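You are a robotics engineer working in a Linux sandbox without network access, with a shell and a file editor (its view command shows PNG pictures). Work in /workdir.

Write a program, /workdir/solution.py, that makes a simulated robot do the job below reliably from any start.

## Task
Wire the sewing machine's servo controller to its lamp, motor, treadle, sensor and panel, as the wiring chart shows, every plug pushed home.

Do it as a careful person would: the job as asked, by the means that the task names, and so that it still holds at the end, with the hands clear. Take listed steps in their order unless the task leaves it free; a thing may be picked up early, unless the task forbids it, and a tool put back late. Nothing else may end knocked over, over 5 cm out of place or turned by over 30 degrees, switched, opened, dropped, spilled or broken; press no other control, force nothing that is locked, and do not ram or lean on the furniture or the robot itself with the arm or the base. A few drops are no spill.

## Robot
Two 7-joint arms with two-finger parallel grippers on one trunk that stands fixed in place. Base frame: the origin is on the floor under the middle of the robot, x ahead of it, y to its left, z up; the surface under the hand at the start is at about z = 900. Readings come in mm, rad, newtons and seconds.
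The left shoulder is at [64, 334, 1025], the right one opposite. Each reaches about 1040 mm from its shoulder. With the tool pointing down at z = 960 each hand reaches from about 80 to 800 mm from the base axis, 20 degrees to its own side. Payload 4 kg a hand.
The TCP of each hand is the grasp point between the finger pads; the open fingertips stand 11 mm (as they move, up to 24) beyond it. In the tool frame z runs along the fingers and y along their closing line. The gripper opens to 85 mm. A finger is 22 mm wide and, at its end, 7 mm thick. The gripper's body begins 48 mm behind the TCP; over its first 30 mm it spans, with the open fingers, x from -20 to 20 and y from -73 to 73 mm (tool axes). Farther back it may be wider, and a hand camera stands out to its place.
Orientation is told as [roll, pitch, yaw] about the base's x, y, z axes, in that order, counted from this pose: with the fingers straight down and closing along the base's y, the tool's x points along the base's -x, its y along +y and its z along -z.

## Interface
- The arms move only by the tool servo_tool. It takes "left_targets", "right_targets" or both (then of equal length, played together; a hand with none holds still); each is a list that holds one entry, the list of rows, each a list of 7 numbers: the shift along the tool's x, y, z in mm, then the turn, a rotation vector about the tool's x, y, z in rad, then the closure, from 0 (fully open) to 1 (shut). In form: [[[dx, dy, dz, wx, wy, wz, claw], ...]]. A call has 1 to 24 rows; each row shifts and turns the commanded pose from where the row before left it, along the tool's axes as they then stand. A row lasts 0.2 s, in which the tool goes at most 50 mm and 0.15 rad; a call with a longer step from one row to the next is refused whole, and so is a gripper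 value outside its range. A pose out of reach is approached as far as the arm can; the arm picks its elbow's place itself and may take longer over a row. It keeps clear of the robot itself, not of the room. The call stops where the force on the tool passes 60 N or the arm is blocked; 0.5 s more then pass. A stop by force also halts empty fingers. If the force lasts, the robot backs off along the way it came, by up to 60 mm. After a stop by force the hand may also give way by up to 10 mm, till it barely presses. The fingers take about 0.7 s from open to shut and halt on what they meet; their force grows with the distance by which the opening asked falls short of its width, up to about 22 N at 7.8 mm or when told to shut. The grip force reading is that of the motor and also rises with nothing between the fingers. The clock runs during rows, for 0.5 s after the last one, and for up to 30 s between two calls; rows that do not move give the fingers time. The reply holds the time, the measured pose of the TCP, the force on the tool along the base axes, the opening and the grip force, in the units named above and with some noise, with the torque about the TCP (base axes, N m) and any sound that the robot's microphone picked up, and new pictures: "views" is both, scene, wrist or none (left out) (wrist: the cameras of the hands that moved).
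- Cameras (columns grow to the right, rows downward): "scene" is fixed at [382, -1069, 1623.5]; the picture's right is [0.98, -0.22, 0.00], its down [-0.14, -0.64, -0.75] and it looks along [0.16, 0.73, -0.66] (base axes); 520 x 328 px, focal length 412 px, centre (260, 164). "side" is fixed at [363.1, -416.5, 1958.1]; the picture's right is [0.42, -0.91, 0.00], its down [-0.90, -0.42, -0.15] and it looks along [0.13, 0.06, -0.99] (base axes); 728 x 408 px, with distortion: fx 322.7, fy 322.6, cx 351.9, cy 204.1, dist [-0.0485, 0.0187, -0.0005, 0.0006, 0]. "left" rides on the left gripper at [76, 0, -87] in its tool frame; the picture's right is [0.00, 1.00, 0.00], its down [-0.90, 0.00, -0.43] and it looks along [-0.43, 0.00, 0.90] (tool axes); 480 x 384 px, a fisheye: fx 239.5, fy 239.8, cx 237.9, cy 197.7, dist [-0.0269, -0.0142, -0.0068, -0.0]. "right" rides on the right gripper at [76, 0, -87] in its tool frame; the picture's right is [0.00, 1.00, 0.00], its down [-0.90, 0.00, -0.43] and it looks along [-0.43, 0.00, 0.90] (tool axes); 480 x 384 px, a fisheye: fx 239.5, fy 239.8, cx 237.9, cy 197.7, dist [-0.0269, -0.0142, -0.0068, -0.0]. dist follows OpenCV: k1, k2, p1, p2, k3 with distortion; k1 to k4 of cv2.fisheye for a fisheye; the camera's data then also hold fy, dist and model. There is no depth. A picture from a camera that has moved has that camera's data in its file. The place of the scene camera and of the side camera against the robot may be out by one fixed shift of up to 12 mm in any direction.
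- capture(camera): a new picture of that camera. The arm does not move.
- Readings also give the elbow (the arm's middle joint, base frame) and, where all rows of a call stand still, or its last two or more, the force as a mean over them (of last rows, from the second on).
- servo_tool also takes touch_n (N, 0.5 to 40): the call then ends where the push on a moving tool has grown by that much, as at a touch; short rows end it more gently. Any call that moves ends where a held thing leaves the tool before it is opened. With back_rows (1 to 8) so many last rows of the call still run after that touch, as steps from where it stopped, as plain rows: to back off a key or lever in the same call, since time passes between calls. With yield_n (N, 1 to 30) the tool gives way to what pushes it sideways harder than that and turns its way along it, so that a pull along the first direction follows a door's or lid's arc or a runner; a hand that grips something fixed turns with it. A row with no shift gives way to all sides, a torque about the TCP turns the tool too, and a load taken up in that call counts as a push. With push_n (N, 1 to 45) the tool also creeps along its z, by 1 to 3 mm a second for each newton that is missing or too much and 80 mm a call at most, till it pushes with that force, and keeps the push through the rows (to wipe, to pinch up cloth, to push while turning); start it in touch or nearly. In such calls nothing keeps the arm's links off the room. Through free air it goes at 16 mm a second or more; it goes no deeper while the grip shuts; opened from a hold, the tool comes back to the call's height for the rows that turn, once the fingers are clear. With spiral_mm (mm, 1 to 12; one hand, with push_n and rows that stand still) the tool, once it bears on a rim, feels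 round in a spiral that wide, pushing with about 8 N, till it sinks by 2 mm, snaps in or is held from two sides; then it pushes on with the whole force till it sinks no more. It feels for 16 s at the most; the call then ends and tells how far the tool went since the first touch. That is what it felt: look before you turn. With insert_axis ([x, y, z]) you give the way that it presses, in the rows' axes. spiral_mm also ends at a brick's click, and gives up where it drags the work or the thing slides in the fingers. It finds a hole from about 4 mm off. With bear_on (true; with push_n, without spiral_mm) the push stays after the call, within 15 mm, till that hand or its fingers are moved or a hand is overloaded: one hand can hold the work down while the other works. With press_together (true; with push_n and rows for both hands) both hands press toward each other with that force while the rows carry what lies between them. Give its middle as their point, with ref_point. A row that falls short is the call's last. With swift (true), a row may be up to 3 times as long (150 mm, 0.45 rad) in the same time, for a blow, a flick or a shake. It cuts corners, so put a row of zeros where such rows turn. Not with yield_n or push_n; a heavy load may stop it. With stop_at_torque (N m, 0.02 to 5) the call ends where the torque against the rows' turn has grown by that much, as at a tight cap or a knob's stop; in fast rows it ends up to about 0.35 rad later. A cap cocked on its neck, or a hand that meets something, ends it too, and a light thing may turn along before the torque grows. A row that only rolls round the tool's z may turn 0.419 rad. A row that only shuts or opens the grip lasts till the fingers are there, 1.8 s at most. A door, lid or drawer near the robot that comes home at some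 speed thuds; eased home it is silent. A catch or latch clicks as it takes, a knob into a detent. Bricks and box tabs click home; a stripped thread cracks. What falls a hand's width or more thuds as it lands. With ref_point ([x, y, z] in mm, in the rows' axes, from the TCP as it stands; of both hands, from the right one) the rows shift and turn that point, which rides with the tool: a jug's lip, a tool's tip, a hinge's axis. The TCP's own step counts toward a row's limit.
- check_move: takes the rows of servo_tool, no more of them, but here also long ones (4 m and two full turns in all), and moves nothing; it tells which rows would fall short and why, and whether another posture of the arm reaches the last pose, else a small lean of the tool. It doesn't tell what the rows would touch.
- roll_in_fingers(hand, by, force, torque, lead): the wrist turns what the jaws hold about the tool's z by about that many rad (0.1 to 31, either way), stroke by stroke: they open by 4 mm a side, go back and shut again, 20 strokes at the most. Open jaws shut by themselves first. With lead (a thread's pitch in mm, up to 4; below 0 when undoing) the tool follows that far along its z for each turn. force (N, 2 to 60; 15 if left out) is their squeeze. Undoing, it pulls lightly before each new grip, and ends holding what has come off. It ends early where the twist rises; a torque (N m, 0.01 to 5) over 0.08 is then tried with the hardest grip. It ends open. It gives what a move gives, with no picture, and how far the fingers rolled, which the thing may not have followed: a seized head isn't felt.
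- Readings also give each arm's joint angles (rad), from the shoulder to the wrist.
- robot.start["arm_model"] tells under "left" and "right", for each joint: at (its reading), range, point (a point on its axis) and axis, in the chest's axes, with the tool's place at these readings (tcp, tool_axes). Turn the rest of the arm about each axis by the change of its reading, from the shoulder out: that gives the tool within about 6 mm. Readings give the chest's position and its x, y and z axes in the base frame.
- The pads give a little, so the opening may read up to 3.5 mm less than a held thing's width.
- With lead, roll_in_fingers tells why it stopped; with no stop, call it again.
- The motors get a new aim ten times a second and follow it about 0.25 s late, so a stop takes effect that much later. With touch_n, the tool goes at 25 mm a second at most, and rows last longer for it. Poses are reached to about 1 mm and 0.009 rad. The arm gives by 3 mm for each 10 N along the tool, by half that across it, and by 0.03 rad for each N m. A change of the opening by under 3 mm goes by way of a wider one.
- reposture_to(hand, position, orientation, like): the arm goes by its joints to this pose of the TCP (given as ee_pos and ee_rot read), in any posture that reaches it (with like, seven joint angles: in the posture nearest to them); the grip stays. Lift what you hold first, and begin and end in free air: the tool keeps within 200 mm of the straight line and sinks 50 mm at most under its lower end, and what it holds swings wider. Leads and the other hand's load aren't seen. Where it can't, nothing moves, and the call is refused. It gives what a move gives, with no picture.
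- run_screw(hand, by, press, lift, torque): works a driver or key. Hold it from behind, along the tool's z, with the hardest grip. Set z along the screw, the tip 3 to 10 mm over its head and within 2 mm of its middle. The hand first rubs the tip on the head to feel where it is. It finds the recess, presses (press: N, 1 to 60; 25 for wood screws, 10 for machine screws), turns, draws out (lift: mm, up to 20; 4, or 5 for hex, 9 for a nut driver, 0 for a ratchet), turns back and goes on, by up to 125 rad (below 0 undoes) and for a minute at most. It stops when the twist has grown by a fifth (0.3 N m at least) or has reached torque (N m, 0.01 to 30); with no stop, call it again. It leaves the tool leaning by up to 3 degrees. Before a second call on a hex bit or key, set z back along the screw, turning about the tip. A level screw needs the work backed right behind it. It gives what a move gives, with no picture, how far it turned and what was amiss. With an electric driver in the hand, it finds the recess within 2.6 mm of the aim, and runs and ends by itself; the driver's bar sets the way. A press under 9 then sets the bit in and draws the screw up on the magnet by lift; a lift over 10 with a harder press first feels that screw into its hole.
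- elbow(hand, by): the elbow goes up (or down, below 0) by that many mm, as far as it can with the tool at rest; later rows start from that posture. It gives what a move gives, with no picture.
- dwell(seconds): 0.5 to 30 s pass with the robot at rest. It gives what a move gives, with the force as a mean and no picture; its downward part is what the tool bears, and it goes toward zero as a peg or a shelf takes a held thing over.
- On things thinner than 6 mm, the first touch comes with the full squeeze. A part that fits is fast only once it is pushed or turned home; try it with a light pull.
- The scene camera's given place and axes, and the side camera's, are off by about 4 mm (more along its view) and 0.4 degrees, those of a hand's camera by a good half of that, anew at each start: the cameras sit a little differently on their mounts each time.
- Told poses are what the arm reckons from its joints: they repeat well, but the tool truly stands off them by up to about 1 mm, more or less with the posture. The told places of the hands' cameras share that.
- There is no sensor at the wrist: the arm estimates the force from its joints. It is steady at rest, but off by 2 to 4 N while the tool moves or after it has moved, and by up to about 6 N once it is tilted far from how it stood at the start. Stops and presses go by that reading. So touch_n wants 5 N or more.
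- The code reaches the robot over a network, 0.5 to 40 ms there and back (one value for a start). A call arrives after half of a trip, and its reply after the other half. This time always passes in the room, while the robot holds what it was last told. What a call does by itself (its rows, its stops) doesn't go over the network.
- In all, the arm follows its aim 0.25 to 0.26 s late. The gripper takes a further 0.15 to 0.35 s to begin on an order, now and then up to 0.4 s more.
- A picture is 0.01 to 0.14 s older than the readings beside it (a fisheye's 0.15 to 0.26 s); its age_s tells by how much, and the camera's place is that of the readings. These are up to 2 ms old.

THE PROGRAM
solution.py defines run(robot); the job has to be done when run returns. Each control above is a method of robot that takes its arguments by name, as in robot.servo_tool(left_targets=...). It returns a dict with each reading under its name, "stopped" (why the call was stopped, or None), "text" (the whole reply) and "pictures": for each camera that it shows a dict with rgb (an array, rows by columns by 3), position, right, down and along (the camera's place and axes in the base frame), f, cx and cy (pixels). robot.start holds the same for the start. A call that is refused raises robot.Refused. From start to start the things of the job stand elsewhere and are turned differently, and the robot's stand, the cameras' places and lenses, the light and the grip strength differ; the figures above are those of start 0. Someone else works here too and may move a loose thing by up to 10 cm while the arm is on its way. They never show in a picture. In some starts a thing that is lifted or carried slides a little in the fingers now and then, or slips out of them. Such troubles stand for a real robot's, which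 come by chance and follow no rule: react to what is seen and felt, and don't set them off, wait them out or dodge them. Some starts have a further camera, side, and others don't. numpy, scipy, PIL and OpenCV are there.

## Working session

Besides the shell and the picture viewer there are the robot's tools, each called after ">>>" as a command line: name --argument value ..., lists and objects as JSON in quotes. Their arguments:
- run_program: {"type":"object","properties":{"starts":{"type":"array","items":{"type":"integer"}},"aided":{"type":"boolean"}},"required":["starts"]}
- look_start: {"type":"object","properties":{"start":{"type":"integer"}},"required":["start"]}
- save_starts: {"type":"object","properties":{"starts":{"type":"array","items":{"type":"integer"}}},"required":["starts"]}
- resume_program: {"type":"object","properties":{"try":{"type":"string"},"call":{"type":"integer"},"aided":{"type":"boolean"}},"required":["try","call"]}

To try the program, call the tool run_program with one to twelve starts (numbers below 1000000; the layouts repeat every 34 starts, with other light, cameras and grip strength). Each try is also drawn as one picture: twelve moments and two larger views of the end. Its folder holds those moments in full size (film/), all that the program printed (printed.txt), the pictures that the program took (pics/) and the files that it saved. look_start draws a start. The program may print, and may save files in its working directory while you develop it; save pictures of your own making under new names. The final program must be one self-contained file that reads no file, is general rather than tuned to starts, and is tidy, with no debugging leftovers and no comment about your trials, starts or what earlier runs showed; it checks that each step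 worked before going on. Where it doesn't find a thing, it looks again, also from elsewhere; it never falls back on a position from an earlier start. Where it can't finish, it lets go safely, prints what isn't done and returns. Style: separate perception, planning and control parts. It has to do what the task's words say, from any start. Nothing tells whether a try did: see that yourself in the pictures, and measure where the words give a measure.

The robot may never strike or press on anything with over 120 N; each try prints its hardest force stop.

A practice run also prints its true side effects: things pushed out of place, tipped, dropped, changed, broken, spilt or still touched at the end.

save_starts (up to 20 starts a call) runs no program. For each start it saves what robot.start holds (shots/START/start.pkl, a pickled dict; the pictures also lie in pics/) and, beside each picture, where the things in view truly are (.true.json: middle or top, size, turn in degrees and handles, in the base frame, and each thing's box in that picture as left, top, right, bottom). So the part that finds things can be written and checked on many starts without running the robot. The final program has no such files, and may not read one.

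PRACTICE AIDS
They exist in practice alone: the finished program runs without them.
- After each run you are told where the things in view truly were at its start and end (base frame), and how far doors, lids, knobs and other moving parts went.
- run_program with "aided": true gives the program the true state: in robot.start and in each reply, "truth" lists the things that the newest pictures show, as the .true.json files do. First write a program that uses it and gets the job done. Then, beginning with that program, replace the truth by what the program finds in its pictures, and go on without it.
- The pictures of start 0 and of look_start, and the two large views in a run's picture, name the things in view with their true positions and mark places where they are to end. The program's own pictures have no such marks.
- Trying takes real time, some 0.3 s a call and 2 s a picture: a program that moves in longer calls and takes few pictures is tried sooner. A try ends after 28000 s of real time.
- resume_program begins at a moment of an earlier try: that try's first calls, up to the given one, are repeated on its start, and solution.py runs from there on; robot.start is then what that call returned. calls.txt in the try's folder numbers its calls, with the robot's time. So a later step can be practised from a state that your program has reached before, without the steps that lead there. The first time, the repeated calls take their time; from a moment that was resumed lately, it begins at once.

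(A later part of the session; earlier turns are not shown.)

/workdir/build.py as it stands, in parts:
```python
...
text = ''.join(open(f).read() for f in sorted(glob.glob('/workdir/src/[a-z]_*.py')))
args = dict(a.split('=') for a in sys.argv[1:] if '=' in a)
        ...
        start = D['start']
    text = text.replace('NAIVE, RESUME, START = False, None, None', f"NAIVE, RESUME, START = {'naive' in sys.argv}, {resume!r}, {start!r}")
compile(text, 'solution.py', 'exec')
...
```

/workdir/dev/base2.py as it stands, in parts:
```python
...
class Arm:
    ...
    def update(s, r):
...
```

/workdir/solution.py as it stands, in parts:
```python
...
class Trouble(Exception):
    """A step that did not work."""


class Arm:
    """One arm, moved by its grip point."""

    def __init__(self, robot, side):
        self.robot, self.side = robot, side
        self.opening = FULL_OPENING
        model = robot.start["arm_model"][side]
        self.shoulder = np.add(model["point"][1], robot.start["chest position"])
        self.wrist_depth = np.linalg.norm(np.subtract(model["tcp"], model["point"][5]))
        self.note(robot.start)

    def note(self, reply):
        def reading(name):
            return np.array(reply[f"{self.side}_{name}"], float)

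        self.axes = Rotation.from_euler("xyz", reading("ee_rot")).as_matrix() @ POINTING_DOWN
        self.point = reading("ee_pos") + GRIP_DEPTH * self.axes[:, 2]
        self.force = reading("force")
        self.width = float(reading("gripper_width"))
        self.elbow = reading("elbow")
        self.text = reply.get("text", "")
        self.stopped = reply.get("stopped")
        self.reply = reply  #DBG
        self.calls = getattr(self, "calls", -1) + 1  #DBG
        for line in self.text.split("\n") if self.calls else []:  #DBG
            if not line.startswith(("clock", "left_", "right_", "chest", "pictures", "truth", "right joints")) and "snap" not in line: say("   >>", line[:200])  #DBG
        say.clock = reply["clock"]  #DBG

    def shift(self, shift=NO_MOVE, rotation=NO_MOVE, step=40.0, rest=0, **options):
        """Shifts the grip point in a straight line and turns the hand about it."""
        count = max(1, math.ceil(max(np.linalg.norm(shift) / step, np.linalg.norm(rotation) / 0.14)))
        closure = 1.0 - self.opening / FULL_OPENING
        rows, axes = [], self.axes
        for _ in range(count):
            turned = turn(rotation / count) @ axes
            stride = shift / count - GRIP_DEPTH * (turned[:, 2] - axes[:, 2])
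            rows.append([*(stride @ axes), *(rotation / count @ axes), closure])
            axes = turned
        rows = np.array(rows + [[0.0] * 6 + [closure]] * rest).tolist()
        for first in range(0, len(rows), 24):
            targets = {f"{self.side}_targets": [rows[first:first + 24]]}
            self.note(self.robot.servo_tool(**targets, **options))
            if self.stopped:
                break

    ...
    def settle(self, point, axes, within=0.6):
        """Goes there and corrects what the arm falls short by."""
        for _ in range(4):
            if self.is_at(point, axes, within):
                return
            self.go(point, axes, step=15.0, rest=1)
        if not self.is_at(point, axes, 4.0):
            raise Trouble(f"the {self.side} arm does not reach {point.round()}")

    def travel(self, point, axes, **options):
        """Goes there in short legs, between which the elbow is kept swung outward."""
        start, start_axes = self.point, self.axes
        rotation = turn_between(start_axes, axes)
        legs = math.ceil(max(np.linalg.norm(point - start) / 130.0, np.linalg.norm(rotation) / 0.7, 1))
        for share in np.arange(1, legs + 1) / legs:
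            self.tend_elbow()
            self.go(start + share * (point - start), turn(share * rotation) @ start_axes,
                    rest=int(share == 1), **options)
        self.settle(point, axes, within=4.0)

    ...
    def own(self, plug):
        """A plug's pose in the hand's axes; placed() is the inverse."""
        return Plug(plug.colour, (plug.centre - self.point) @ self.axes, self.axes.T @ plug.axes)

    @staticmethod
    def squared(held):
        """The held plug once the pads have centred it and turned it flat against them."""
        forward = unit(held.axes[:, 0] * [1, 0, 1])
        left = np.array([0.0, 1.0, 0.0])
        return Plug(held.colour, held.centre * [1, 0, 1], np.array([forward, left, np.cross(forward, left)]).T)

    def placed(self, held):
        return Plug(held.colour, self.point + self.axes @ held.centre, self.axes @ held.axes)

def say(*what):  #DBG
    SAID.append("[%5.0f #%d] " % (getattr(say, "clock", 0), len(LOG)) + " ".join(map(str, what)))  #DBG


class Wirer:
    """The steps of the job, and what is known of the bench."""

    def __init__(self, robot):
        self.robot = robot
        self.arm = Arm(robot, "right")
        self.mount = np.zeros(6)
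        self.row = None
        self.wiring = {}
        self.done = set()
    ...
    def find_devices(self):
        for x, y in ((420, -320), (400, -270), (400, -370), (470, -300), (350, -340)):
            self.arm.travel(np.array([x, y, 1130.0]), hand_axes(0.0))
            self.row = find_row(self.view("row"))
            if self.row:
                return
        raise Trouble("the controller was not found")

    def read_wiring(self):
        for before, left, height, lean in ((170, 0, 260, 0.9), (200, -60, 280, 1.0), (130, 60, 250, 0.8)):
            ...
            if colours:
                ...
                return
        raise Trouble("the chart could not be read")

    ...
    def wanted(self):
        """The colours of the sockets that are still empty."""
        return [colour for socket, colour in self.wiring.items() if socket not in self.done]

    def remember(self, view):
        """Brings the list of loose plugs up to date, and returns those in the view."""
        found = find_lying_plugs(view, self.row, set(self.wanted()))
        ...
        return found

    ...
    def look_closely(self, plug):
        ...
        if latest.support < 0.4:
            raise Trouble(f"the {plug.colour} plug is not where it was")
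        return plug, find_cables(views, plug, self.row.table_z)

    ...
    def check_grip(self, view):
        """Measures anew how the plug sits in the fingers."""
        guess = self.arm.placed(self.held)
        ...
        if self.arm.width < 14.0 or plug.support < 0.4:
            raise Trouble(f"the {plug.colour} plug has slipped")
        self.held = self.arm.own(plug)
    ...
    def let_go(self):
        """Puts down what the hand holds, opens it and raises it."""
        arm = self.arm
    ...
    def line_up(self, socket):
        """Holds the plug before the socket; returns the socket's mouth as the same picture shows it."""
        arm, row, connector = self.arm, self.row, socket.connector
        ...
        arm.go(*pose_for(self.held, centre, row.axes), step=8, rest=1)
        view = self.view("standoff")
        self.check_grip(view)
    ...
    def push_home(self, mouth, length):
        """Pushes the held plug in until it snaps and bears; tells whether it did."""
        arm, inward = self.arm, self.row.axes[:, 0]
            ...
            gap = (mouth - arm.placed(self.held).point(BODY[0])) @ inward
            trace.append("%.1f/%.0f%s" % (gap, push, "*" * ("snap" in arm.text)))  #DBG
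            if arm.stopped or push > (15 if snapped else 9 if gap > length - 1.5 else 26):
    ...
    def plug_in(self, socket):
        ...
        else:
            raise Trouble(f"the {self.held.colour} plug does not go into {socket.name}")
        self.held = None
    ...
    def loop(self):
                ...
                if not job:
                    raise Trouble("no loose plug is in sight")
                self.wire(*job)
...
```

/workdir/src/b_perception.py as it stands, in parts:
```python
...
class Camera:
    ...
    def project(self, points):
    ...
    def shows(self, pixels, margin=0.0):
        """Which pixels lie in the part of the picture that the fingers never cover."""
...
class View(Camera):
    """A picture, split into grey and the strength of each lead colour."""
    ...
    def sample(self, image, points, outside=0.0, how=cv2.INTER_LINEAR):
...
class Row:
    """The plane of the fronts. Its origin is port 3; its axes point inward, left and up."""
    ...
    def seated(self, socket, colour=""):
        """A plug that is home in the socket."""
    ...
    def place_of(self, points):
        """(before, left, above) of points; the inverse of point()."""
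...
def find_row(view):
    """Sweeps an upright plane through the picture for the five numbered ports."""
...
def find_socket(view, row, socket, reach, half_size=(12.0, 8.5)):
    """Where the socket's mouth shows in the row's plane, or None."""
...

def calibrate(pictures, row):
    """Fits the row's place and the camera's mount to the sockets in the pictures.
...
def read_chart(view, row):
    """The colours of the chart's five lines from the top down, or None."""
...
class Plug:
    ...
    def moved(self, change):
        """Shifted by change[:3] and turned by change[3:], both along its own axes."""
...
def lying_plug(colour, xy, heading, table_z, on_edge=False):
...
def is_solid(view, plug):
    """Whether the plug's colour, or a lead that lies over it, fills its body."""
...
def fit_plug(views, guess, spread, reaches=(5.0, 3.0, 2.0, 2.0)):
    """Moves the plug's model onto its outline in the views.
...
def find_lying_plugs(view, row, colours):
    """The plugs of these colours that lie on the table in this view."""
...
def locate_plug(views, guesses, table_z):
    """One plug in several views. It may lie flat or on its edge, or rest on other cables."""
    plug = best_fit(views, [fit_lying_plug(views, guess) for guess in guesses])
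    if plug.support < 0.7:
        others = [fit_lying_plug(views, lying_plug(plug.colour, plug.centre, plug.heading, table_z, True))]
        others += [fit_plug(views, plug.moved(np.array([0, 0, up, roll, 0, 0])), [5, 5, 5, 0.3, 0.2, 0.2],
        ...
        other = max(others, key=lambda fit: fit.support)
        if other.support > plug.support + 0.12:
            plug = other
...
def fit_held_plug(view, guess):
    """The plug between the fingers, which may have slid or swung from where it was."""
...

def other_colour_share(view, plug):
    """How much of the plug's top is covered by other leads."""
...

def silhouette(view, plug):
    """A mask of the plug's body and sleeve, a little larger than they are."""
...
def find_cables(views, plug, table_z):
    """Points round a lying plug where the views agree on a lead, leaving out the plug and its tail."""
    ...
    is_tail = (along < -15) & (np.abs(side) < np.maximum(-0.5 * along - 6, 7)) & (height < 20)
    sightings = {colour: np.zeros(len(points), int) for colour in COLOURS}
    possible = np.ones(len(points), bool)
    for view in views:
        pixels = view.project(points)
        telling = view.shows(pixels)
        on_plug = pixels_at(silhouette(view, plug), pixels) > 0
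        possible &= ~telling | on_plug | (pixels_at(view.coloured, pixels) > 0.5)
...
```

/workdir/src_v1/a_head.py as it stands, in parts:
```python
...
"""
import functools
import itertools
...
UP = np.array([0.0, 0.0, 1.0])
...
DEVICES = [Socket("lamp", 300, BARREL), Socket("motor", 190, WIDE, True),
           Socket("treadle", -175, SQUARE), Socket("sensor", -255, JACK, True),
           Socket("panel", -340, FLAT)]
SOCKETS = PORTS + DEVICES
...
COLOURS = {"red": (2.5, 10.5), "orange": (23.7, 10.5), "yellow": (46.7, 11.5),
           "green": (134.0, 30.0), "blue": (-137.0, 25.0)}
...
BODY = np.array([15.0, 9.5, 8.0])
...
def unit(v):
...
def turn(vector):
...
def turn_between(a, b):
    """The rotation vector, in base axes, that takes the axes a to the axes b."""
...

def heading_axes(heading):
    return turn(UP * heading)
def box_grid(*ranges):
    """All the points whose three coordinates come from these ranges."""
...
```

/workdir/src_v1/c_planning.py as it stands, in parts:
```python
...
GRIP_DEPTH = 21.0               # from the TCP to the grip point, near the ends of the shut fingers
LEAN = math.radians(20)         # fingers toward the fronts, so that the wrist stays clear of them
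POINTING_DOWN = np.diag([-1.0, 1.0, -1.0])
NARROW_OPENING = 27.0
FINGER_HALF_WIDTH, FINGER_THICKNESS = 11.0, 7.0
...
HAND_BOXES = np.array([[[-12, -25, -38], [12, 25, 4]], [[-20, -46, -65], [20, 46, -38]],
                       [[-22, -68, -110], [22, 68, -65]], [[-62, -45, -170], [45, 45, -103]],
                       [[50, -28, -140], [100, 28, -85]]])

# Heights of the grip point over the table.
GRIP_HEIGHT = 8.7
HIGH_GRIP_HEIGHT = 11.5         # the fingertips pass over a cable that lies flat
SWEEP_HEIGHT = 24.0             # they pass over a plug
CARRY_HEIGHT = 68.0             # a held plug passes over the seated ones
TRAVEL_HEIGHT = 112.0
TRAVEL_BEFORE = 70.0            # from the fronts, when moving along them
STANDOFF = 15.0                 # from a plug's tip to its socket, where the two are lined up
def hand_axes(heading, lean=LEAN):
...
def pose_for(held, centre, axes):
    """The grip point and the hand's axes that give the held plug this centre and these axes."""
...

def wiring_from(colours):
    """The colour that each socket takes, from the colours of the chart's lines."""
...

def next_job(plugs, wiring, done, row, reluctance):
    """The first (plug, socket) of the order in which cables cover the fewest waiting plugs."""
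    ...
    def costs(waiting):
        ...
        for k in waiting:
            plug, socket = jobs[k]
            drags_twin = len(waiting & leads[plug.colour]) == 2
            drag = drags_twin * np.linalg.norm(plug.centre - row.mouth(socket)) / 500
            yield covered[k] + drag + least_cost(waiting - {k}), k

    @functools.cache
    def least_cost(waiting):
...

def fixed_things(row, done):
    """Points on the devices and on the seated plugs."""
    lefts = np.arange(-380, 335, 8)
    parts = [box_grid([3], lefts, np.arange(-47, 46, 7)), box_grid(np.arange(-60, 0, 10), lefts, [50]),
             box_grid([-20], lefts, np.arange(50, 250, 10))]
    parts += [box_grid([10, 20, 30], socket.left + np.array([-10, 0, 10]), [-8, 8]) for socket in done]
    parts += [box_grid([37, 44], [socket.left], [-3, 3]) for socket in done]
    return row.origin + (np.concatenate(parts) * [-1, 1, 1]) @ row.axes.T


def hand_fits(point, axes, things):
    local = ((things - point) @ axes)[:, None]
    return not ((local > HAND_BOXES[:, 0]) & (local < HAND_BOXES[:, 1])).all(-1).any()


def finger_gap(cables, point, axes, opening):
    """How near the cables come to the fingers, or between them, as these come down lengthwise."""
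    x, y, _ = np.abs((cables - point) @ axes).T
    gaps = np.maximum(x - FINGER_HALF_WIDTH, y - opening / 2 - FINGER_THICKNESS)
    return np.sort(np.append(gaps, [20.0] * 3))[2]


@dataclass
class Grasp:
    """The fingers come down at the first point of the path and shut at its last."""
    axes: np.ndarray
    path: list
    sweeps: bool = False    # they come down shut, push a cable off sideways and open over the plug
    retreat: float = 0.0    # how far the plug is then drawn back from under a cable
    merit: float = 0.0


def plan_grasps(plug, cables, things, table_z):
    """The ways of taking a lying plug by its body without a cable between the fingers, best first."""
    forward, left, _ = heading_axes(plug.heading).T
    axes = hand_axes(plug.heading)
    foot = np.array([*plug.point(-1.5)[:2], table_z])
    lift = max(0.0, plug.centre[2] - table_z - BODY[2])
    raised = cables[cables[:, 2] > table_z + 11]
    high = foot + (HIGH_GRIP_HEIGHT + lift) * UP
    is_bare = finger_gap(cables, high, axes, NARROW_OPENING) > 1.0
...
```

```bash
cd /workdir && python - <<'EOF'
p='/workdir/src/b_perception.py'
s=open(p).read()
s=s.replace("    if plug.support < 0.7:\n        others","    if plug.support < 0.6:\n        others").replace("if other.support > plug.support + 0.12:","if other.support > plug.support + 0.15:")
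a=s.index("def other_colour_share"); b=s.index("def silhouette")
s=s[:a]+'''def fit_seated_plug(view, home):
    """The plug in a socket, which may have been drawn partly out."""
    fits = [fit_plug([view], home.moved(np.array([-out, 0, 0, 0, 0, 0])), [4, 1.5, 0.4, 0.02, 0.03, 0.05])
            for out in (0, 5, 10)]
    return max(fits, key=lambda fit: fit.support)


def is_cable_caught(view, plug):
    """Whether another lead runs along the top of the held plug, between the fingers."""
    top = plug.centre + box_grid(np.arange(-6, 14), np.arange(-8, 9), [BODY[2]]) @ plug.axes.T
    covered = view.sample(view.foreign[plug.colour], top).reshape(20, -1) > 0.7
    is_cable_caught.share = np.mean(covered.sum(axis=1) > 1)  #DBG
    return np.mean(covered.sum(axis=1) > 1) > 0.75


def clutter(views, spot):
    """The share of the table round a spot that leads cover; the spot's own lead counts for less."""
    points = spot.centre + box_grid(np.arange(-36, 37, 4), np.arange(-28, 29, 4), [0]) @ spot.axes.T
    return np.mean([np.where(view.shows(view.project(points)),
                             view.sample(view.coloured, points) - 0.6 * view.sample(view.mask[spot.colour], points), 0.2)
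                    for view in views])


'''+s[b:]
open(p,'w').write(s)

p='/workdir/src/a_head.py'
s=open(p).read()
s=s.replace('''def heading_axes(''','''def wrapped(angle):
    return (angle + math.pi) % math.tau - math.pi


def heading_axes(''')
open(p,'w').write(s)

p='/workdir/src/c_planning.py'
s=open(p).read()
s=s.replace('''# Heights of the grip point over the table.
''','''GRIP_ALONG = -3.0               # where a plug is gripped, from the middle of its body
MAX_HEADING = 1.75

# Heights of the grip point over the table.
''')
s=s.replace('''def next_job(plugs''','''def twin_cost(plug, socket, twin, row):
    """The harm of moving a plug while its twin is loose: that is dragged along, or its cable is crossed."""
    left, twin_left = row.place_of(np.array([plug.centre, twin.centre]))[:, 1]
    spread = (socket.left - twin_left) * np.sign(left - twin_left)
    return abs(socket.left - left) / 500 + 3.0 * np.clip((45 - spread) / 60, 0, 1)


def next_job(plugs''')
s=s.replace('''            plug, socket = jobs[k]
            drags_twin = len(waiting & leads[plug.colour]) == 2
            drag = drags_twin * np.linalg.norm(plug.centre - row.mouth(socket)) / 500
            yield covered[k] + drag + least_cost(waiting - {k}), k
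''','''            has_twin = len(waiting & leads[jobs[k][0].colour]) == 2
            yield covered[k] + has_twin * harm[k] + least_cost(waiting - {k}), k
''')
s=s.replace('''             for colour in COLOURS}

    @functools.cache
    def cover''','''             for colour in COLOURS}
    harm = [sum(twin_cost(plug, socket, jobs[twin][0], row) for twin in leads[plug.colour] - {k})
            for k, (plug, socket) in enumerate(jobs)]

    @functools.cache
    def cover''')
a=s.index("def fixed_things")
s=s[:a]+'''def fixed_things(row, done):
    """Points on the devices, on the lamp's neck and on the seated plugs."""
    lefts = np.arange(-380, 335, 8)
    parts = [box_grid([3], lefts, np.arange(-47, 46, 7)), box_grid(np.arange(-60, 0, 10), lefts, [50]),
             box_grid([-45], lefts, np.arange(50, 250, 10)),
             box_grid([-20], DEVICES[0].left + np.arange(-30, 31, 10), np.arange(50, 250, 10))]
    parts += [box_grid([10, 20, 30], socket.left + np.array([-10, 0, 10]), [-8, 8]) for socket in done]
    parts += [box_grid([37, 44], [socket.left], [-3, 3]) for socket in done]
    return row.origin + (np.concatenate(parts) * [-1, 1, 1]) @ row.axes.T


def hand_fits(point, axes, things):
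    near = things[np.linalg.norm(things - point, axis=1) < 190]
    local = ((near - point) @ axes)[:, None]
    return not ((local > HAND_BOXES[:, 0]) & (local < HAND_BOXES[:, 1])).all(-1).any()


def can_push_home(held, home, things):
    """Whether the plug sits well enough in the fingers to be pushed to this pose."""
    along, _, up = -held.centre @ held.axes
    point, axes = pose_for(held, home.point(-3.0), home.axes)
    return along > -17 and up < 9 and axes[2, 2] < -math.cos(LEAN + 0.45) and hand_fits(point, axes, things)


def finger_gap(cables, point, axes, opening):
    """How near the cables come to the fingers, or between them, as these come down lengthwise."""
    x, y, _ = np.abs((cables - point) @ axes).T
    gaps = np.maximum(x - FINGER_HALF_WIDTH, y - opening / 2 - FINGER_THICKNESS)
    return np.sort(np.append(gaps, [20.0] * 3))[2]


@dataclass
class Grasp:
    """The fingers come down at the first point of the path and shut at its last."""
    axes: np.ndarray
    path: list
    merit: float = 0.0
    sweeps: bool = False    # they come down shut, push a cable off sideways and open over the plug
    retreat: float = 0.0    # how far the plug is then drawn back from under a cable
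    opening: float = NARROW_OPENING


def plan_grasps(plug, cables, things, table_z):
    """The ways of taking a lying plug by its body without a cable between the fingers."""
    if abs(plug.heading) > MAX_HEADING:
        return []
    forward, left, _ = heading_axes(plug.heading).T
    axes = hand_axes(plug.heading, np.clip(LEAN + plug.axes[2, 0], 0.0, LEAN))
    foot = np.array([*plug.point(GRIP_ALONG)[:2], table_z])
    lift = max(0.0, plug.centre[2] - table_z - BODY[2])
    raised = cables[cables[:, 2] > table_z + lift + 11]
    high = foot + (HIGH_GRIP_HEIGHT + lift) * UP
    is_bare = finger_gap(cables, high, axes, NARROW_OPENING) > 1.0
    grip = foot + (GRIP_HEIGHT + lift) * UP if is_bare else high
    over = foot + (SWEEP_HEIGHT + lift) * UP

    grasps = [Grasp(axes, [grip], 1.0)]
    grasps += [Grasp(axes, [high + d * forward, high, grip], -0.04 * max(-d, 2.5 * d))
               for d in range(-72, 43, 6) if d]
    grasps += [Grasp(axes, [over + d * left, over, grip], -1.5 - 0.04 * abs(d), sweeps=True)
               for d in range(-40, 41, 4)]
    along, side = np.array([forward, left]) @ (raised - plug.centre).T
    usable = []
    for grasp in grasps:
        entry = grasp.path[0]
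        gap = finger_gap(raised, entry, axes, 0.0 if grasp.sweeps else NARROW_OPENING)
        if gap > 0.5 and all(hand_fits(point, axes, things) for point in grasp.path):
            ahead = along[(np.abs(side) < 12) & (along > (entry - plug.centre) @ forward) & (along < 33)]
            grasp.retreat = 36.0 - max(ahead.min(), 8.0) if len(ahead) > 2 else 0.0
            grasp.merit += min(gap, 5.0)
            usable.append(grasp)
    return usable


def plan_tugs(plug, cables, things, table_z):
    """The ways of getting some hold of a plug or of its tail, to drag it into the open."""
    raised = cables[cables[:, 2] > table_z + 11]
    tugs = []
    for along, skew, back in itertools.product((GRIP_ALONG, -12, -22, -35, -50), (0, 0.35, -0.35, 0.7, -0.7),
                                               (0, math.pi)):
        heading = wrapped(plug.heading + back + skew)
        axes, opening = hand_axes(heading), NARROW_OPENING + 25 * abs(skew)
        grip = plug.point(along)
        grip[2] = max(grip[2], table_z + GRIP_HEIGHT)
        if abs(heading) < MAX_HEADING and hand_fits(grip, axes, things):
            merit = min(finger_gap(raised, grip, axes, opening), 3.0) + along / 25 - 5 * abs(skew) - back / 3
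            tugs.append(Grasp(axes, [grip], merit, opening=opening))
    return tugs


def choose(grasps, failures):
    """The best grasp; after failures, chance has a growing say, so that the same one is not repeated."""
    chance = np.random.default_rng(failures)
    return max(grasps, key=lambda grasp: grasp.merit + chance.normal(0, 0.7 * failures))


def free_spot(views, plug, grasp, things, row):
    """Where this grasp can bring the plug, over the table, so that it lies clear and points at the fronts."""
    grip = grasp.path[-1]
    held = Plug(plug.colour, (plug.centre - grip) @ grasp.axes, grasp.axes.T @ plug.axes)
    hand_heading = math.atan2(-grasp.axes[1, 0], -grasp.axes[0, 0])
    swing = np.clip(hand_heading - plug.heading, -1.2, 1.2) - hand_heading
    before, left, _ = row.place_of(plug.centre)
    spots = [lying_plug(plug.colour, row.point(b, l), plug.heading + swing, row.table_z)
             for b in np.arange(80, 225, 12) for l in np.clip(left + np.arange(-72, 73, 12), -400, 320)
             if math.hypot(b - before, l - left) > 30]
    spots.sort(key=lambda spot: clutter(views, spot) + np.linalg.norm(spot.centre - plug.centre) / 1500)
    for spot in spots:
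        end, _ = pose_for(held, spot.centre, spot.axes)
        if all(hand_fits(grip + share * (end - grip), heading_axes(share * swing) @ grasp.axes, things)
               for share in np.linspace(0.2, 1, 5)):
            return spot
    return lying_plug(plug.colour, row.point(before + 50, left), plug.heading, row.table_z)
'''
open(p,'w').write(s)
EOF
cat > src/d_control.py <<'EOF'


# ======================================================================================
# Control
# ======================================================================================

FULL_OPENING = 85.2
NO_MOVE = np.zeros(3)
# A posture of the right arm in which its wrist has room to turn both ways.
WORK_POINT = np.array([420.0, -320.0, 1180.0])
WORK_POSTURE = [-1.73, 0.3, -2.11, 1.69, -2.74, -1.29, -0.41]
ELBOW_SWING = 0.7
GENTLE = 8.0                # the push at which a move among the leads stops
ARM_STIFFNESS = 2.3         # N for each mm, toward the fronts
AIM_OFFSETS = [(0.0, 0.0), (0.0, 1.5), (0.0, -1.5), (1.3, 0.0), (-1.3, 0.0)]
MAX_SETBACKS = 30
LOG, SAID, STATES = [], [], {}  #DBG
NAIVE, RESUME, START, DROPS = False, None, None, 0  #DBG


class Trouble(Exception):
    """A step that did not work."""


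class OutOfReach(Trouble):
    """The arm's posture keeps it from a pose."""


class Arm:
    """One arm, moved by its grip point."""

    def __init__(self, robot, side):
        self.robot, self.side = robot, side
        self.opening = FULL_OPENING
        self.grip_offset = np.array([0.0, 0.0, GRIP_DEPTH])
        self.heard_pop = False
        model = robot.start["arm_model"][side]
        self.shoulder = np.add(model["point"][1], robot.start["chest position"])
        self.wrist_depth = np.linalg.norm(np.subtract(model["tcp"], model["point"][5]))
        self.note(robot.start)

    def note(self, reply):
        def reading(name):
            return np.array(reply[f"{self.side}_{name}"], float)

        self.axes = Rotation.from_euler("xyz", reading("ee_rot")).as_matrix() @ POINTING_DOWN
        self.point = reading("ee_pos") + self.axes @ self.grip_offset
        self.force = reading("force")
        self.width = float(reading("gripper_width"))
        self.elbow = reading("elbow")
        self.text = reply.get("text", "")
        self.stopped = reply.get("stopped")
        self.heard_pop |= "pop" in self.text
        self.calls = getattr(self, "calls", -1) + 1  #DBG
        say.clock = reply["clock"]  #DBG
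        for line in self.text.split("\n") if self.calls else []:  #DBG
            if not line.startswith(("clock", "left", "right", "chest", "pictures", "truth", "stopped")) and "snap" not in line: say("   >>", line[:200])  #DBG
        if self.stopped: say("   STOP c%d" % (self.calls + 1), self.stopped[:110], self.point, self.force, self.width)  #DBG

    def order(self, control, **arguments):
        try:
            self.note(control(**arguments))
        except self.robot.Refused as refusal:
            raise OutOfReach(f"the {self.side} arm refused a move: {refusal}") from refusal

    def shift(self, shift=NO_MOVE, rotation=NO_MOVE, step=40.0, rest=0, **options):
        """Shifts the grip point in a straight line and turns the hand about it."""
        count = max(1, math.ceil(max(np.linalg.norm(shift) / step, np.linalg.norm(rotation) / 0.14)))
        closure = 1.0 - self.opening / FULL_OPENING
        rows, axes = [], self.axes
        for _ in range(count):
            turned = turn(rotation / count) @ axes
            stride = shift / count - (turned - axes) @ self.grip_offset
            rows.append([*(stride @ axes), *(rotation / count @ axes), closure])
            axes = turned
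        rows = np.array(rows + [[0.0] * 6 + [closure]] * rest).tolist()
        for first in range(0, len(rows), 24):
            self.order(self.robot.servo_tool, **{f"{self.side}_targets": [rows[first:first + 24]]}, **options)
            if self.stopped:
                break

    def go(self, point, axes=None, **options):
        axes = self.axes if axes is None else axes
        self.shift(point - self.point, turn_between(self.axes, axes), **options)
        if self.stopped:
            raise Trouble(f"the {self.side} arm: {self.stopped}")

    def go_gently(self, point, axes=None):
        self.go(point, axes, step=5.0, touch_n=GENTLE)

    def is_at(self, point, axes, within):
        return (np.linalg.norm(point - self.point) < within
                and np.linalg.norm(turn_between(self.axes, axes)) < 0.02 * within)

    def settle(self, point, axes, within=0.6):
        """Goes there and corrects what the arm falls short by."""
        for _ in range(4):
            if self.is_at(point, axes, within):
                return
            self.go(point, axes, step=15.0, rest=1)
        if not self.is_at(point, axes, 4.0):
            raise OutOfReach(f"the {self.side} arm does not reach {point.round()}")

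    def travel(self, point, axes, **options):
        """Goes there in short legs, between which the elbow is kept swung outward."""
        start, start_axes = self.point, self.axes
        rotation = turn_between(start_axes, axes)
        bearings = [math.atan2(y, x) for x, y, _ in np.array([start, point]) - self.shoulder]
        legs = math.ceil(max(np.linalg.norm(point - start) / 130.0, np.linalg.norm(rotation) / 0.7,
                             np.ptp(bearings) / 0.22, 1))
        for share in np.arange(1, legs + 1) / legs:
            self.tend_elbow()
            self.go(start + share * (point - start), turn(share * rotation) @ start_axes,
                    rest=int(share == 1), **options)
        self.settle(point, axes, within=4.0)

    def tend_elbow(self):
        reach = unit(self.point - (GRIP_DEPTH + self.wrist_depth) * self.axes[:, 2] - self.shoulder)
        top = unit(UP - reach * reach[2])
        up, out = np.array([top, np.cross(reach, top)]) @ (self.elbow - self.shoulder)
        swing = math.atan2(out, up)
        if abs(swing - ELBOW_SWING) > 0.25 and swing > 0.0:
            rise = (math.hypot(up, out) * math.cos(ELBOW_SWING) - up) * top[2]
            self.order(self.robot.elbow, hand=self.side, by=float(rise))
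        if swing <= 0.15: say("SWING", swing)  #DBG

    def take_work_posture(self):
        self.order(self.robot.reposture_to, hand=self.side, position=WORK_POINT.tolist(),
                   orientation=[0.0, -LEAN, 0.0], like=WORK_POSTURE)

    def set_opening(self, opening):
        self.opening = opening
        self.shift(rest=3)

    def picture(self, label=""):
        reply = self.robot.capture(camera=self.side)
        self.calls += 1  #DBG
        LOG.append((label, reply["pictures"][self.side], self.point, self.axes, reply.get("truth"), self.calls + 1))  #DBG
        return reply["pictures"][self.side]

    def own(self, plug):
        """A plug's pose in the hand's axes; placed() is the inverse."""
        return Plug(plug.colour, (plug.centre - self.point) @ self.axes, self.axes.T @ plug.axes)

    def placed(self, held):
        return Plug(held.colour, self.point + self.axes @ held.centre, self.axes @ held.axes)

    def recentre(self, plug):
        """Moves the grip point toward where the camera sees the middle between the pads."""
        aside = 0.7 * self.own(plug).centre[1]
        self.grip_offset[1] += aside
        self.point = self.point + aside * self.axes[:, 1]


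def say(*what):  #DBG
    SAID.append("[%5.0f #%d] " % (getattr(say, "clock", 0), len(LOG)) + " ".join(map(str, what)))  #DBG


class Wirer:
    """The steps of the job, and what is known of the bench."""

    def __init__(self, robot):
        self.robot = robot
        self.arm = Arm(robot, "right")
        self.mount = np.zeros(6)
        self.row = None
        self.wiring = {}
        self.done = set()
        self.loose = []
        self.failures = {socket: 0 for socket in SOCKETS}
        self.held = None        # the plug between the fingers, in the hand's axes
        self.spot = None        # where it is put down if it cannot be plugged in

    def at_height(self, point, height):
        return np.array([point[0], point[1], self.row.table_z + height])

    def go_over(self, before, left, height, heading=0.0, lean=LEAN):
        self.arm.travel(self.at_height(self.row.point(before, left), height),
                        hand_axes(self.row.yaw + heading, lean))

    def things(self):
        return fixed_things(self.row, self.done)

    def wanted(self):
        """The colours of the sockets that are still empty."""
        return [colour for socket, colour in self.wiring.items() if socket not in self.done]

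    # ------------------------------------------------------------ looking

    def view(self, label=""):
        if self.row: STATES[self.arm.calls + 1] = self.state()  #DBG
        return View(self.arm.picture(label), self.mount)

    def state(self):  #DBG
        return dict(row=(self.row.origin.tolist(), float(self.row.yaw)), mount=self.mount.tolist(), done=[s.name for s in self.done], offset=self.arm.grip_offset.tolist())  #DBG

    def find_devices(self):
        for x, y in ((420, -320), (400, -270), (400, -370), (470, -300), (350, -340)):
            self.arm.travel(np.array([x, y, 1130.0]), hand_axes(0.0))
            self.row = find_row(self.view("row"))
            if self.row:
                return
        raise Trouble("the controller was not found")

    def read_wiring(self):
        for before, left, height, lean in ((170, -20, 260, 0.9), (200, -60, 280, 1.0), (130, -40, 250, 0.8)):
            self.go_over(before, left, height, lean=lean)
            colours = read_chart(self.view("chart"), self.row)
            if colours:
                self.wiring = wiring_from(colours)
                return
        raise Trouble("the chart could not be read")

    def survey(self):
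        """Goes along the fronts to measure the sockets, the camera's mount and the plugs."""
        places = [(150, 220, 175), (70, 255, 92), (75, 170, 92, -0.6), (65, 60, 92), (150, 0, 175),
                  (75, -100, 92, 0.6), (65, -210, 92), (65, -300, 92), (150, -220, 175)]
        pictures = []
        for aside in (20, -20, 0):
            for place in places:
                self.go_over(*place)
                pictures.append(self.arm.picture("survey"))
            self.row, self.mount, seen = calibrate(pictures, self.row)
            say("seen", len(seen))  #DBG
            places = [(55, socket.left + aside, 85) for socket in SOCKETS if socket not in seen]
            if not places:
                break
        if len(seen) < 7:
            raise Trouble("the sockets were not found")
        for picture in pictures[:9:4]:
            self.remember(View(picture, self.mount))

    def remember(self, view):
        """Brings the list of loose plugs up to date, and returns those in the view."""
        found = find_lying_plugs(view, self.row, set(self.wanted()))
        found.sort(key=lambda plug: -plug.support)
        old = sorted(self.loose, key=lambda plug: bool(view.shows(view.project(plug.centre), 0.1)))
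        self.loose = []
        for plug in found + old:
            twins = [other for other in self.loose if other.colour == plug.colour]
            if (len(twins) < self.wanted().count(plug.colour)
                    and all(np.linalg.norm(twin.centre - plug.centre) > 17 for twin in twins)):
                self.loose.append(plug)
        return found

    def forget(self, colour):
        self.loose = [plug for plug in self.loose if plug.colour != colour]

    def look_round(self, first_left):
        """Looks over the table until every loose plug is known; more closely if none is."""
        lefts = sorted((220, 0, -220), key=lambda left: abs(left - first_left))
        for left in [np.clip(first_left, -260, 220)] + lefts:
            if len(self.loose) < len(self.wanted()):
                self.go_over(150, left, 175)
                self.remember(self.view("round"))
        for before, left in itertools.product((40, 200), range(300, -401, -100)):
            if self.wanted() and not self.loose:
                self.go_over(before, left, TRAVEL_HEIGHT + 20, lean=LEAN / 2)
                self.remember(self.view("search"))

    def look_closely(self, plug):
        """Looks at a lying plug from above on both sides and from behind; returns it and the views."""
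        views, sightings = [], []
        side = math.copysign(48.0, (self.arm.point - plug.centre) @ self.row.axes[:, 1])
        for aside in (side, -side, 0.0):
            before, left, _ = self.row.place_of(plug.centre)
            if aside:
                self.go_over(max(before - 40, 28.0), left + aside, TRAVEL_HEIGHT, lean=LEAN / 2)
            else:
                heading = np.clip(plug.heading, -0.8, 0.8)
                self.go_over(max(before + 32 * math.cos(heading), 50.0), left - 32 * math.sin(heading),
                             CARRY_HEIGHT + 12, heading)
            views.append(self.view("side" if aside else "hover"))
            found = [other for other in self.remember(views[-1]) if other.colour == plug.colour]
            if found:
                nearest = min(found, key=lambda other: np.linalg.norm(other.centre - plug.centre))
                if np.linalg.norm(nearest.centre - plug.centre) < 40:
                    plug = nearest
                    sightings.append(plug)
        plug = locate_plug(views, sightings or [plug], self.row.table_z)
        say("hover", self.row.place_of(plug.centre), np.degrees(Rotation.from_matrix(plug.axes).as_euler("xyz")), round(plug.support, 2), [round(s.support, 2) for s in sightings])  #DBG
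        if not sightings or plug.support < 0.3:
            raise Trouble(f"the {plug.colour} plug is not where it was")
        return plug, views

    # ------------------------------------------------------------ taking and putting down

    def grip(self, plug, grasp):
        """Comes down along the fingers, follows the grasp's path and shuts them."""
        arm = self.arm
        entry, *rest = grasp.path
        down = grasp.axes[:, 2]
        arm.opening = 0.0 if grasp.sweeps else grasp.opening
        arm.go(entry + down * (self.row.table_z + CARRY_HEIGHT + 8 - entry[2]) / down[2], grasp.axes,
               step=20, rest=3 * grasp.sweeps)
        arm.go(entry - 16 * down, grasp.axes, step=12)
        arm.go_gently(entry, grasp.axes)
        for point in rest:
            if not arm.is_at(point, grasp.axes, 1.0):
                arm.go_gently(point, grasp.axes)
            if arm.opening < grasp.opening:
                arm.set_opening(grasp.opening)
        if rest: self.view("down")  #DBG
        arm.set_opening(0.0)
        say("shut", arm.width, arm.force, arm.point - grasp.path[-1])  #DBG
        if arm.width < 1.5:
            raise Trouble(f"the fingers missed the {plug.colour} plug")
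        self.held = arm.own(plug)

    def take(self, plug, grasp, socket):
        arm = self.arm
        self.grip(plug, grasp)
        if not 17.0 < arm.width < 20.5:
            raise Trouble(f"the fingers did not shut on the {plug.colour} plug's sides alone")
        self.held = squared(self.held)
        if grasp.retreat:
            arm.go_gently(arm.point - grasp.retreat * heading_axes(plug.heading)[:, 0] + 1.5 * UP)
        arm.go_gently(self.at_height(arm.point, CARRY_HEIGHT))
        view = self.view("lifted")
        self.check_grip(view, socket)
        if is_cable_caught(view, arm.placed(self.held)):
            raise Trouble(f"another cable is caught on the {plug.colour} plug")
        if is_cable_caught.share: say("caught", is_cable_caught.share)  #DBG

    def check_grip(self, view, socket):
        """Measures anew how the plug sits in the fingers."""
        arm = self.arm
        guess = arm.placed(self.held)
        plug = fit_held_plug(view, guess)
        say("grip", self.arm.width, (plug.centre - guess.centre) @ guess.axes, np.degrees(turn_between(guess.axes, plug.axes) @ guess.axes), round(plug.support, 2))  #DBG
        if arm.width < 14.0 or plug.support < 0.4:
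            raise Trouble(f"the {plug.colour} plug has slipped")
        if plug.support > 0.85:
            arm.recentre(plug)
        self.held = arm.own(plug)
        if not can_push_home(self.held, self.row.seated(socket), self.things()):
            raise Trouble(f"the {plug.colour} plug has slid in the fingers")

    def put_down(self):
        """Carries the held plug to its free spot, or drags it there if it has not been lifted."""
        arm, row = self.arm, self.row
        point, axes = pose_for(self.held, self.spot.centre, self.spot.axes)
        before, left, above = row.place_of(arm.point)
        if arm.point[2] > row.table_z + SWEEP_HEIGHT + 5:
            arm.go(row.point(max(before, TRAVEL_BEFORE - 15), left, above), step=5)
            arm.go_gently(self.at_height(arm.point, CARRY_HEIGHT))
            arm.travel(self.at_height(point, CARRY_HEIGHT), axes, touch_n=GENTLE)
        arm.go_gently(self.at_height(point, max(point[2] - row.table_z, GRIP_HEIGHT) + 2.0), axes)

    def let_go(self):
        """Puts down what the hand holds, opens it and raises it."""
        arm = self.arm
        if self.held and arm.width > 1.5:
            try:
                self.put_down()
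            except Trouble as trouble:
                print(trouble)
                say("TROUBLE in put_down", trouble)  #DBG
            self.view("put")  #DBG
        self.held = None
        if arm.width < NARROW_OPENING or not arm.opening:
            arm.set_opening(max(NARROW_OPENING, arm.width + 6))
        rise = max(0.0, self.row.table_z + TRAVEL_HEIGHT - arm.point[2])
        arm.shift(rise / arm.axes[2, 2] * arm.axes[:, 2], step=12)

    # ------------------------------------------------------------ plugging in

    def carry_to(self, socket):
        arm, row = self.arm, self.row
        axes = pose_for(self.held, NO_MOVE, row.axes)[1]
        before, left, _ = row.place_of(arm.point)
        if before < TRAVEL_BEFORE - 10:
            arm.go_gently(self.at_height(row.point(TRAVEL_BEFORE, left), CARRY_HEIGHT))
        if DROPS and LUCK.random() < DROPS:  #DBG
            share = LUCK.random(); arm.travel(arm.point + share * (self.at_height(row.point(TRAVEL_BEFORE, socket.left), CARRY_HEIGHT) - arm.point), axes, touch_n=GENTLE)  #DBG
            arm.set_opening(NARROW_OPENING); self.held = None; raise Trouble("practice: let go in the air")  #DBG
        arm.travel(self.at_height(row.point(TRAVEL_BEFORE, socket.left), CARRY_HEIGHT), axes, touch_n=GENTLE)

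    def line_up(self, socket):
        """Holds the plug before the socket; returns the socket's mouth as the same picture shows it."""
        arm, row, connector = self.arm, self.row, socket.connector
        centre = row.point(BODY[0] + connector.length + STANDOFF, socket.left)
        arm.go(*pose_for(self.held, centre, row.axes), step=8, rest=1)
        view = self.view("standoff")
        self.check_grip(view, socket)
        mouth = find_socket(view, row, socket, 2.5,
                            (min(9.0, connector.width / 2 + 4), connector.height / 2 + 2.5))
        say("socket", None if mouth is None else mouth - row.mouth(socket), round(find_socket.score, 2))  #DBG
        return row.mouth(socket) if mouth is None else mouth

    def push_home(self, mouth, length):
        """Pushes the held plug in until it snaps and bears; tells whether it did."""
        arm, inward = self.arm, self.row.axes[:, 0]
        arm.settle(*pose_for(self.held, mouth - (BODY[0] + length + 3.0) * inward, self.row.axes))
        say("ready", arm.placed(self.held).point(BODY[0] + length) - mouth)  #DBG
        unloaded = arm.force
        snapped = False
        trace = []  #DBG
        for stride in [7.5, length - 3.0] + [2.5] * 7:
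            felt = arm.force - unloaded
            sideways = felt - inward * (felt @ inward)
            arm.shift(stride * inward + 0.1 * sideways * (np.linalg.norm(sideways) > 3), step=2.5)
            snapped |= "snap" in arm.text
            push = (unloaded - arm.force) @ inward
            gap = (mouth - arm.placed(self.held).point(BODY[0])) @ inward
            trace.append("%.1f/%.0f%s" % (gap, push, "*" * ("snap" in arm.text)))  #DBG
            if arm.stopped or push > (15 if snapped else 9 if gap > length - 1.5 else 26):
                break
        say("push", " ".join(trace), arm.force - unloaded, arm.placed(self.held).point(BODY[0]) - mouth, "" if snapped else "NOSNAP")  #DBG
        arm.shift(-push / ARM_STIFFNESS * inward, step=4)
        return snapped

    def plug_in(self, socket):
        arm, row = self.arm, self.row
        for left, up in AIM_OFFSETS:
            mouth = self.line_up(socket) + row.axes @ [0.0, left, up]
            if self.push_home(mouth, socket.connector.length):
                break
            arm.shift(-(socket.connector.length + 5) * row.axes[:, 0], step=4)
        else:
            raise Trouble(f"the {self.held.colour} plug does not go into {socket.name}")
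        self.held = None
        self.done.add(socket)
        self.let_go()

    def wire(self, plug, socket):
        """Plugs it in, or, where it cannot be taken as it lies, drags it into the open."""
        say("JOB", plug.colour, socket.name, self.row.place_of(plug.centre)[:2], round(math.degrees(plug.heading)))  #DBG
        plug, views = self.look_closely(plug)
        cables, things = find_cables(views, plug, self.row.table_z), self.things()
        failures = self.failures[socket]
        grasps = plan_grasps(plug, cables, things, self.row.table_z) if failures % 3 < 2 else []
        choices = grasps or plan_tugs(plug, cables, things, self.row.table_z)
        if not choices:
            raise Trouble(f"there is no room for the hand at the {plug.colour} plug")
        grasp = choose(choices, failures)
        self.spot = free_spot(views, plug, grasp, things, self.row)
        g = grasp; say("grasp" if grasps else "TUG", len(cables), len(choices), "entry", (g.path[0] - plug.centre) @ plug.axes, "h", round(g.path[-1][2] - self.row.table_z, 1), "sweeps" * g.sweeps, "retreat", round(g.retreat), "merit", round(g.merit, 1), "spot", self.row.place_of(self.spot.centre)[:2])  #DBG
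        if not grasps:
            self.grip(plug, grasp)
            raise Trouble(f"the {plug.colour} plug has to be dragged into the open")
        self.take(plug, grasp, socket)
        self.carry_to(socket)
        self.plug_in(socket)

    def push_in_again(self, plug, socket):
        """Takes a plug that has come partly out of its socket and plugs it in anew."""
        self.go_over(50, socket.left, TRAVEL_HEIGHT)
        self.spot = lying_plug(plug.colour, self.row.point(110, socket.left), self.row.yaw, self.row.table_z)
        self.grip(plug, Grasp(hand_axes(self.row.yaw), [plug.point(GRIP_ALONG)]))
        self.held = squared(self.held)
        self.plug_in(socket)

    def inspect(self):
        """Looks at the seated plugs and strikes off those that are not home; tells whether all were."""
        self.arm.heard_pop = False
        all_home = True
        for left in (245, 60, -50, -215, -320):
            sockets = [socket for socket in self.done if abs(socket.left - left) < 58]
            if not sockets:
                continue
            self.go_over(80, left, TRAVEL_HEIGHT)
            view = self.view("inspect")
            for socket in sockets:
                home = self.row.seated(socket, self.wiring[socket])
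                plug = fit_seated_plug(view, home)
                say("seat", socket.name, (plug.centre - home.centre) @ home.axes, round(plug.support, 2))  #DBG
                is_there = plug.support > 0.4 and is_solid(view, plug)
                if not is_there or (home.centre - plug.centre) @ home.axes[:, 0] > 3.0:
                    say("UNSEATED", socket.name)  #DBG
                    all_home = False
                    self.done.remove(socket)
                    if is_there:
                        self.push_in_again(plug, socket)
        return all_home

    # ------------------------------------------------------------ the whole job

    def reluctance(self, plug, socket):
        if NAIVE: return 10 * ["red", "yellow", "green", "orange", "blue"].index(plug.colour)  #DBG
        return 0.3 * self.failures[socket] + np.linalg.norm(plug.centre - self.arm.point) / 3000

    def get_ready(self):
        if RESUME:  #DBG
            self.row = Row(np.array(RESUME["row"][0]), RESUME["row"][1]); self.mount = np.array(RESUME["mount"]); self.arm.grip_offset = np.array(RESUME["offset"])  #DBG
            self.done = {s for s in SOCKETS if s.name in RESUME["done"]}; self.wiring = wiring_from(["yellow", "red", "green", "orange", "blue"])  #DBG
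            self.arm.opening = self.arm.width; return self.let_go()  #DBG
        Arm(self.robot, "left").go(np.array([360.0, 330.0, 1210.0]), hand_axes(0.5, 0.0))
        self.arm.take_work_posture()
        self.find_devices()
        self.read_wiring()
        self.survey()

    def recover(self, trouble):
        self.let_go()
        if isinstance(trouble, OutOfReach):
            self.arm.shift(self.arm.point[2] * -UP + WORK_POINT[2] * UP)
            self.arm.go(WORK_POINT, hand_axes(0.0))
            self.arm.take_work_posture()

    def work(self):
        """Wires one plug after the other until an inspection finds them all home."""
        last_left, setbacks = 0.0, 0
        while setbacks < MAX_SETBACKS:
            socket = None
            try:
                if self.arm.heard_pop or not self.wanted():
                    if not self.inspect():
                        raise Trouble("a plug had come out")
                    if not self.wanted():
                        return
                self.look_round(last_left)
                job = next_job(self.loose, self.wiring, self.done, self.row, self.reluctance)
                if not job:
                    setbacks += MAX_SETBACKS // 4
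                    raise Trouble("no loose plug is in sight")
                plug, socket = job
                last_left = self.row.place_of(plug.centre)[1]
                self.wire(plug, socket)
            except Trouble as trouble:
                say("TROUBLE", trouble)  #DBG
                setbacks += 1
                if socket:
                    self.failures[socket] += 1
                self.recover(trouble)
            if socket:
                self.forget(self.wiring[socket])

    def stand_clear(self):
        self.let_go()
        self.go_over(170, -60, 240)


def run(robot):
    np.set_printoptions(precision=1, suppress=True, linewidth=200)  #DBG
    if "arm_model" not in robot.start: robot.start.update(START)  #DBG
    global LUCK; LUCK = np.random.default_rng(int(robot.start["pictures"]["scene"]["rgb"].sum()) if "scene" in robot.start.get("pictures", {}) else 0)  #DBG
    wirer = Wirer(robot)
    try:
        wirer.get_ready()
        wirer.work()
        wirer.stand_clear()
    except Trouble as trouble:
        print(f"Stopped: {trouble}")
        if wirer.row:
            with contextlib.suppress(Trouble):
                wirer.let_go()
    finally:  #DBG
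        pickle.dump(dict(log=LOG, states=STATES, row=wirer.row and (wirer.row.origin, wirer.row.yaw), mount=wirer.mount, start={k: robot.start[k] for k in ("arm_model", "chest position")}), open("log.pkl", "wb"))  #DBG
        open("say.txt", "w").write("\n".join(SAID) + "\n")  #DBG
    empty = [socket.name for socket in SOCKETS if socket not in wirer.done]
    print(f"Not wired: {', '.join(empty)}." if empty else "All plugs are home.")
EOF
python - <<'EOF'
p='/workdir/src/a_head.py'
s=open(p).read()
s=s.replace("import functools","import contextlib\nimport functools")
open(p,'w').write(s)
p='/workdir/src/c_planning.py'
s=open(p).read()
s=s.replace('''def wiring_from(''','''def squared(held):
    """The held plug once the pads have centred it and turned it flat against them."""
    forward = unit(held.axes[:, 0] * [1, 0, 1])
    left = np.array([0.0, 1.0, 0.0])
    return Plug(held.colour, held.centre * [1, 0, 1], np.array([forward, left, np.cross(forward, left)]).T)


def wiring_from(''')
open(p,'w').write(s)
p='/workdir/build.py'
s=open(p).read()
s=s.replace("""'NAIVE, RESUME, START = False, None, None', f"NAIVE, RESUME, START = {'naive' in sys.argv}, {resume!r}, {start!r}")""","""'NAIVE, RESUME, START, DROPS = False, None, None, 0', f"NAIVE, RESUME, START, DROPS = {'naive' in sys.argv}, {resume!r}, {start!r}, {args.get('drops', 0)}")""")
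open(p,'w').write(s)
EOF
python build.py; python -m pyflakes solution.py 2>&1 | head
```

```text
1374 lines
python3.13: No module named pyflakes
```

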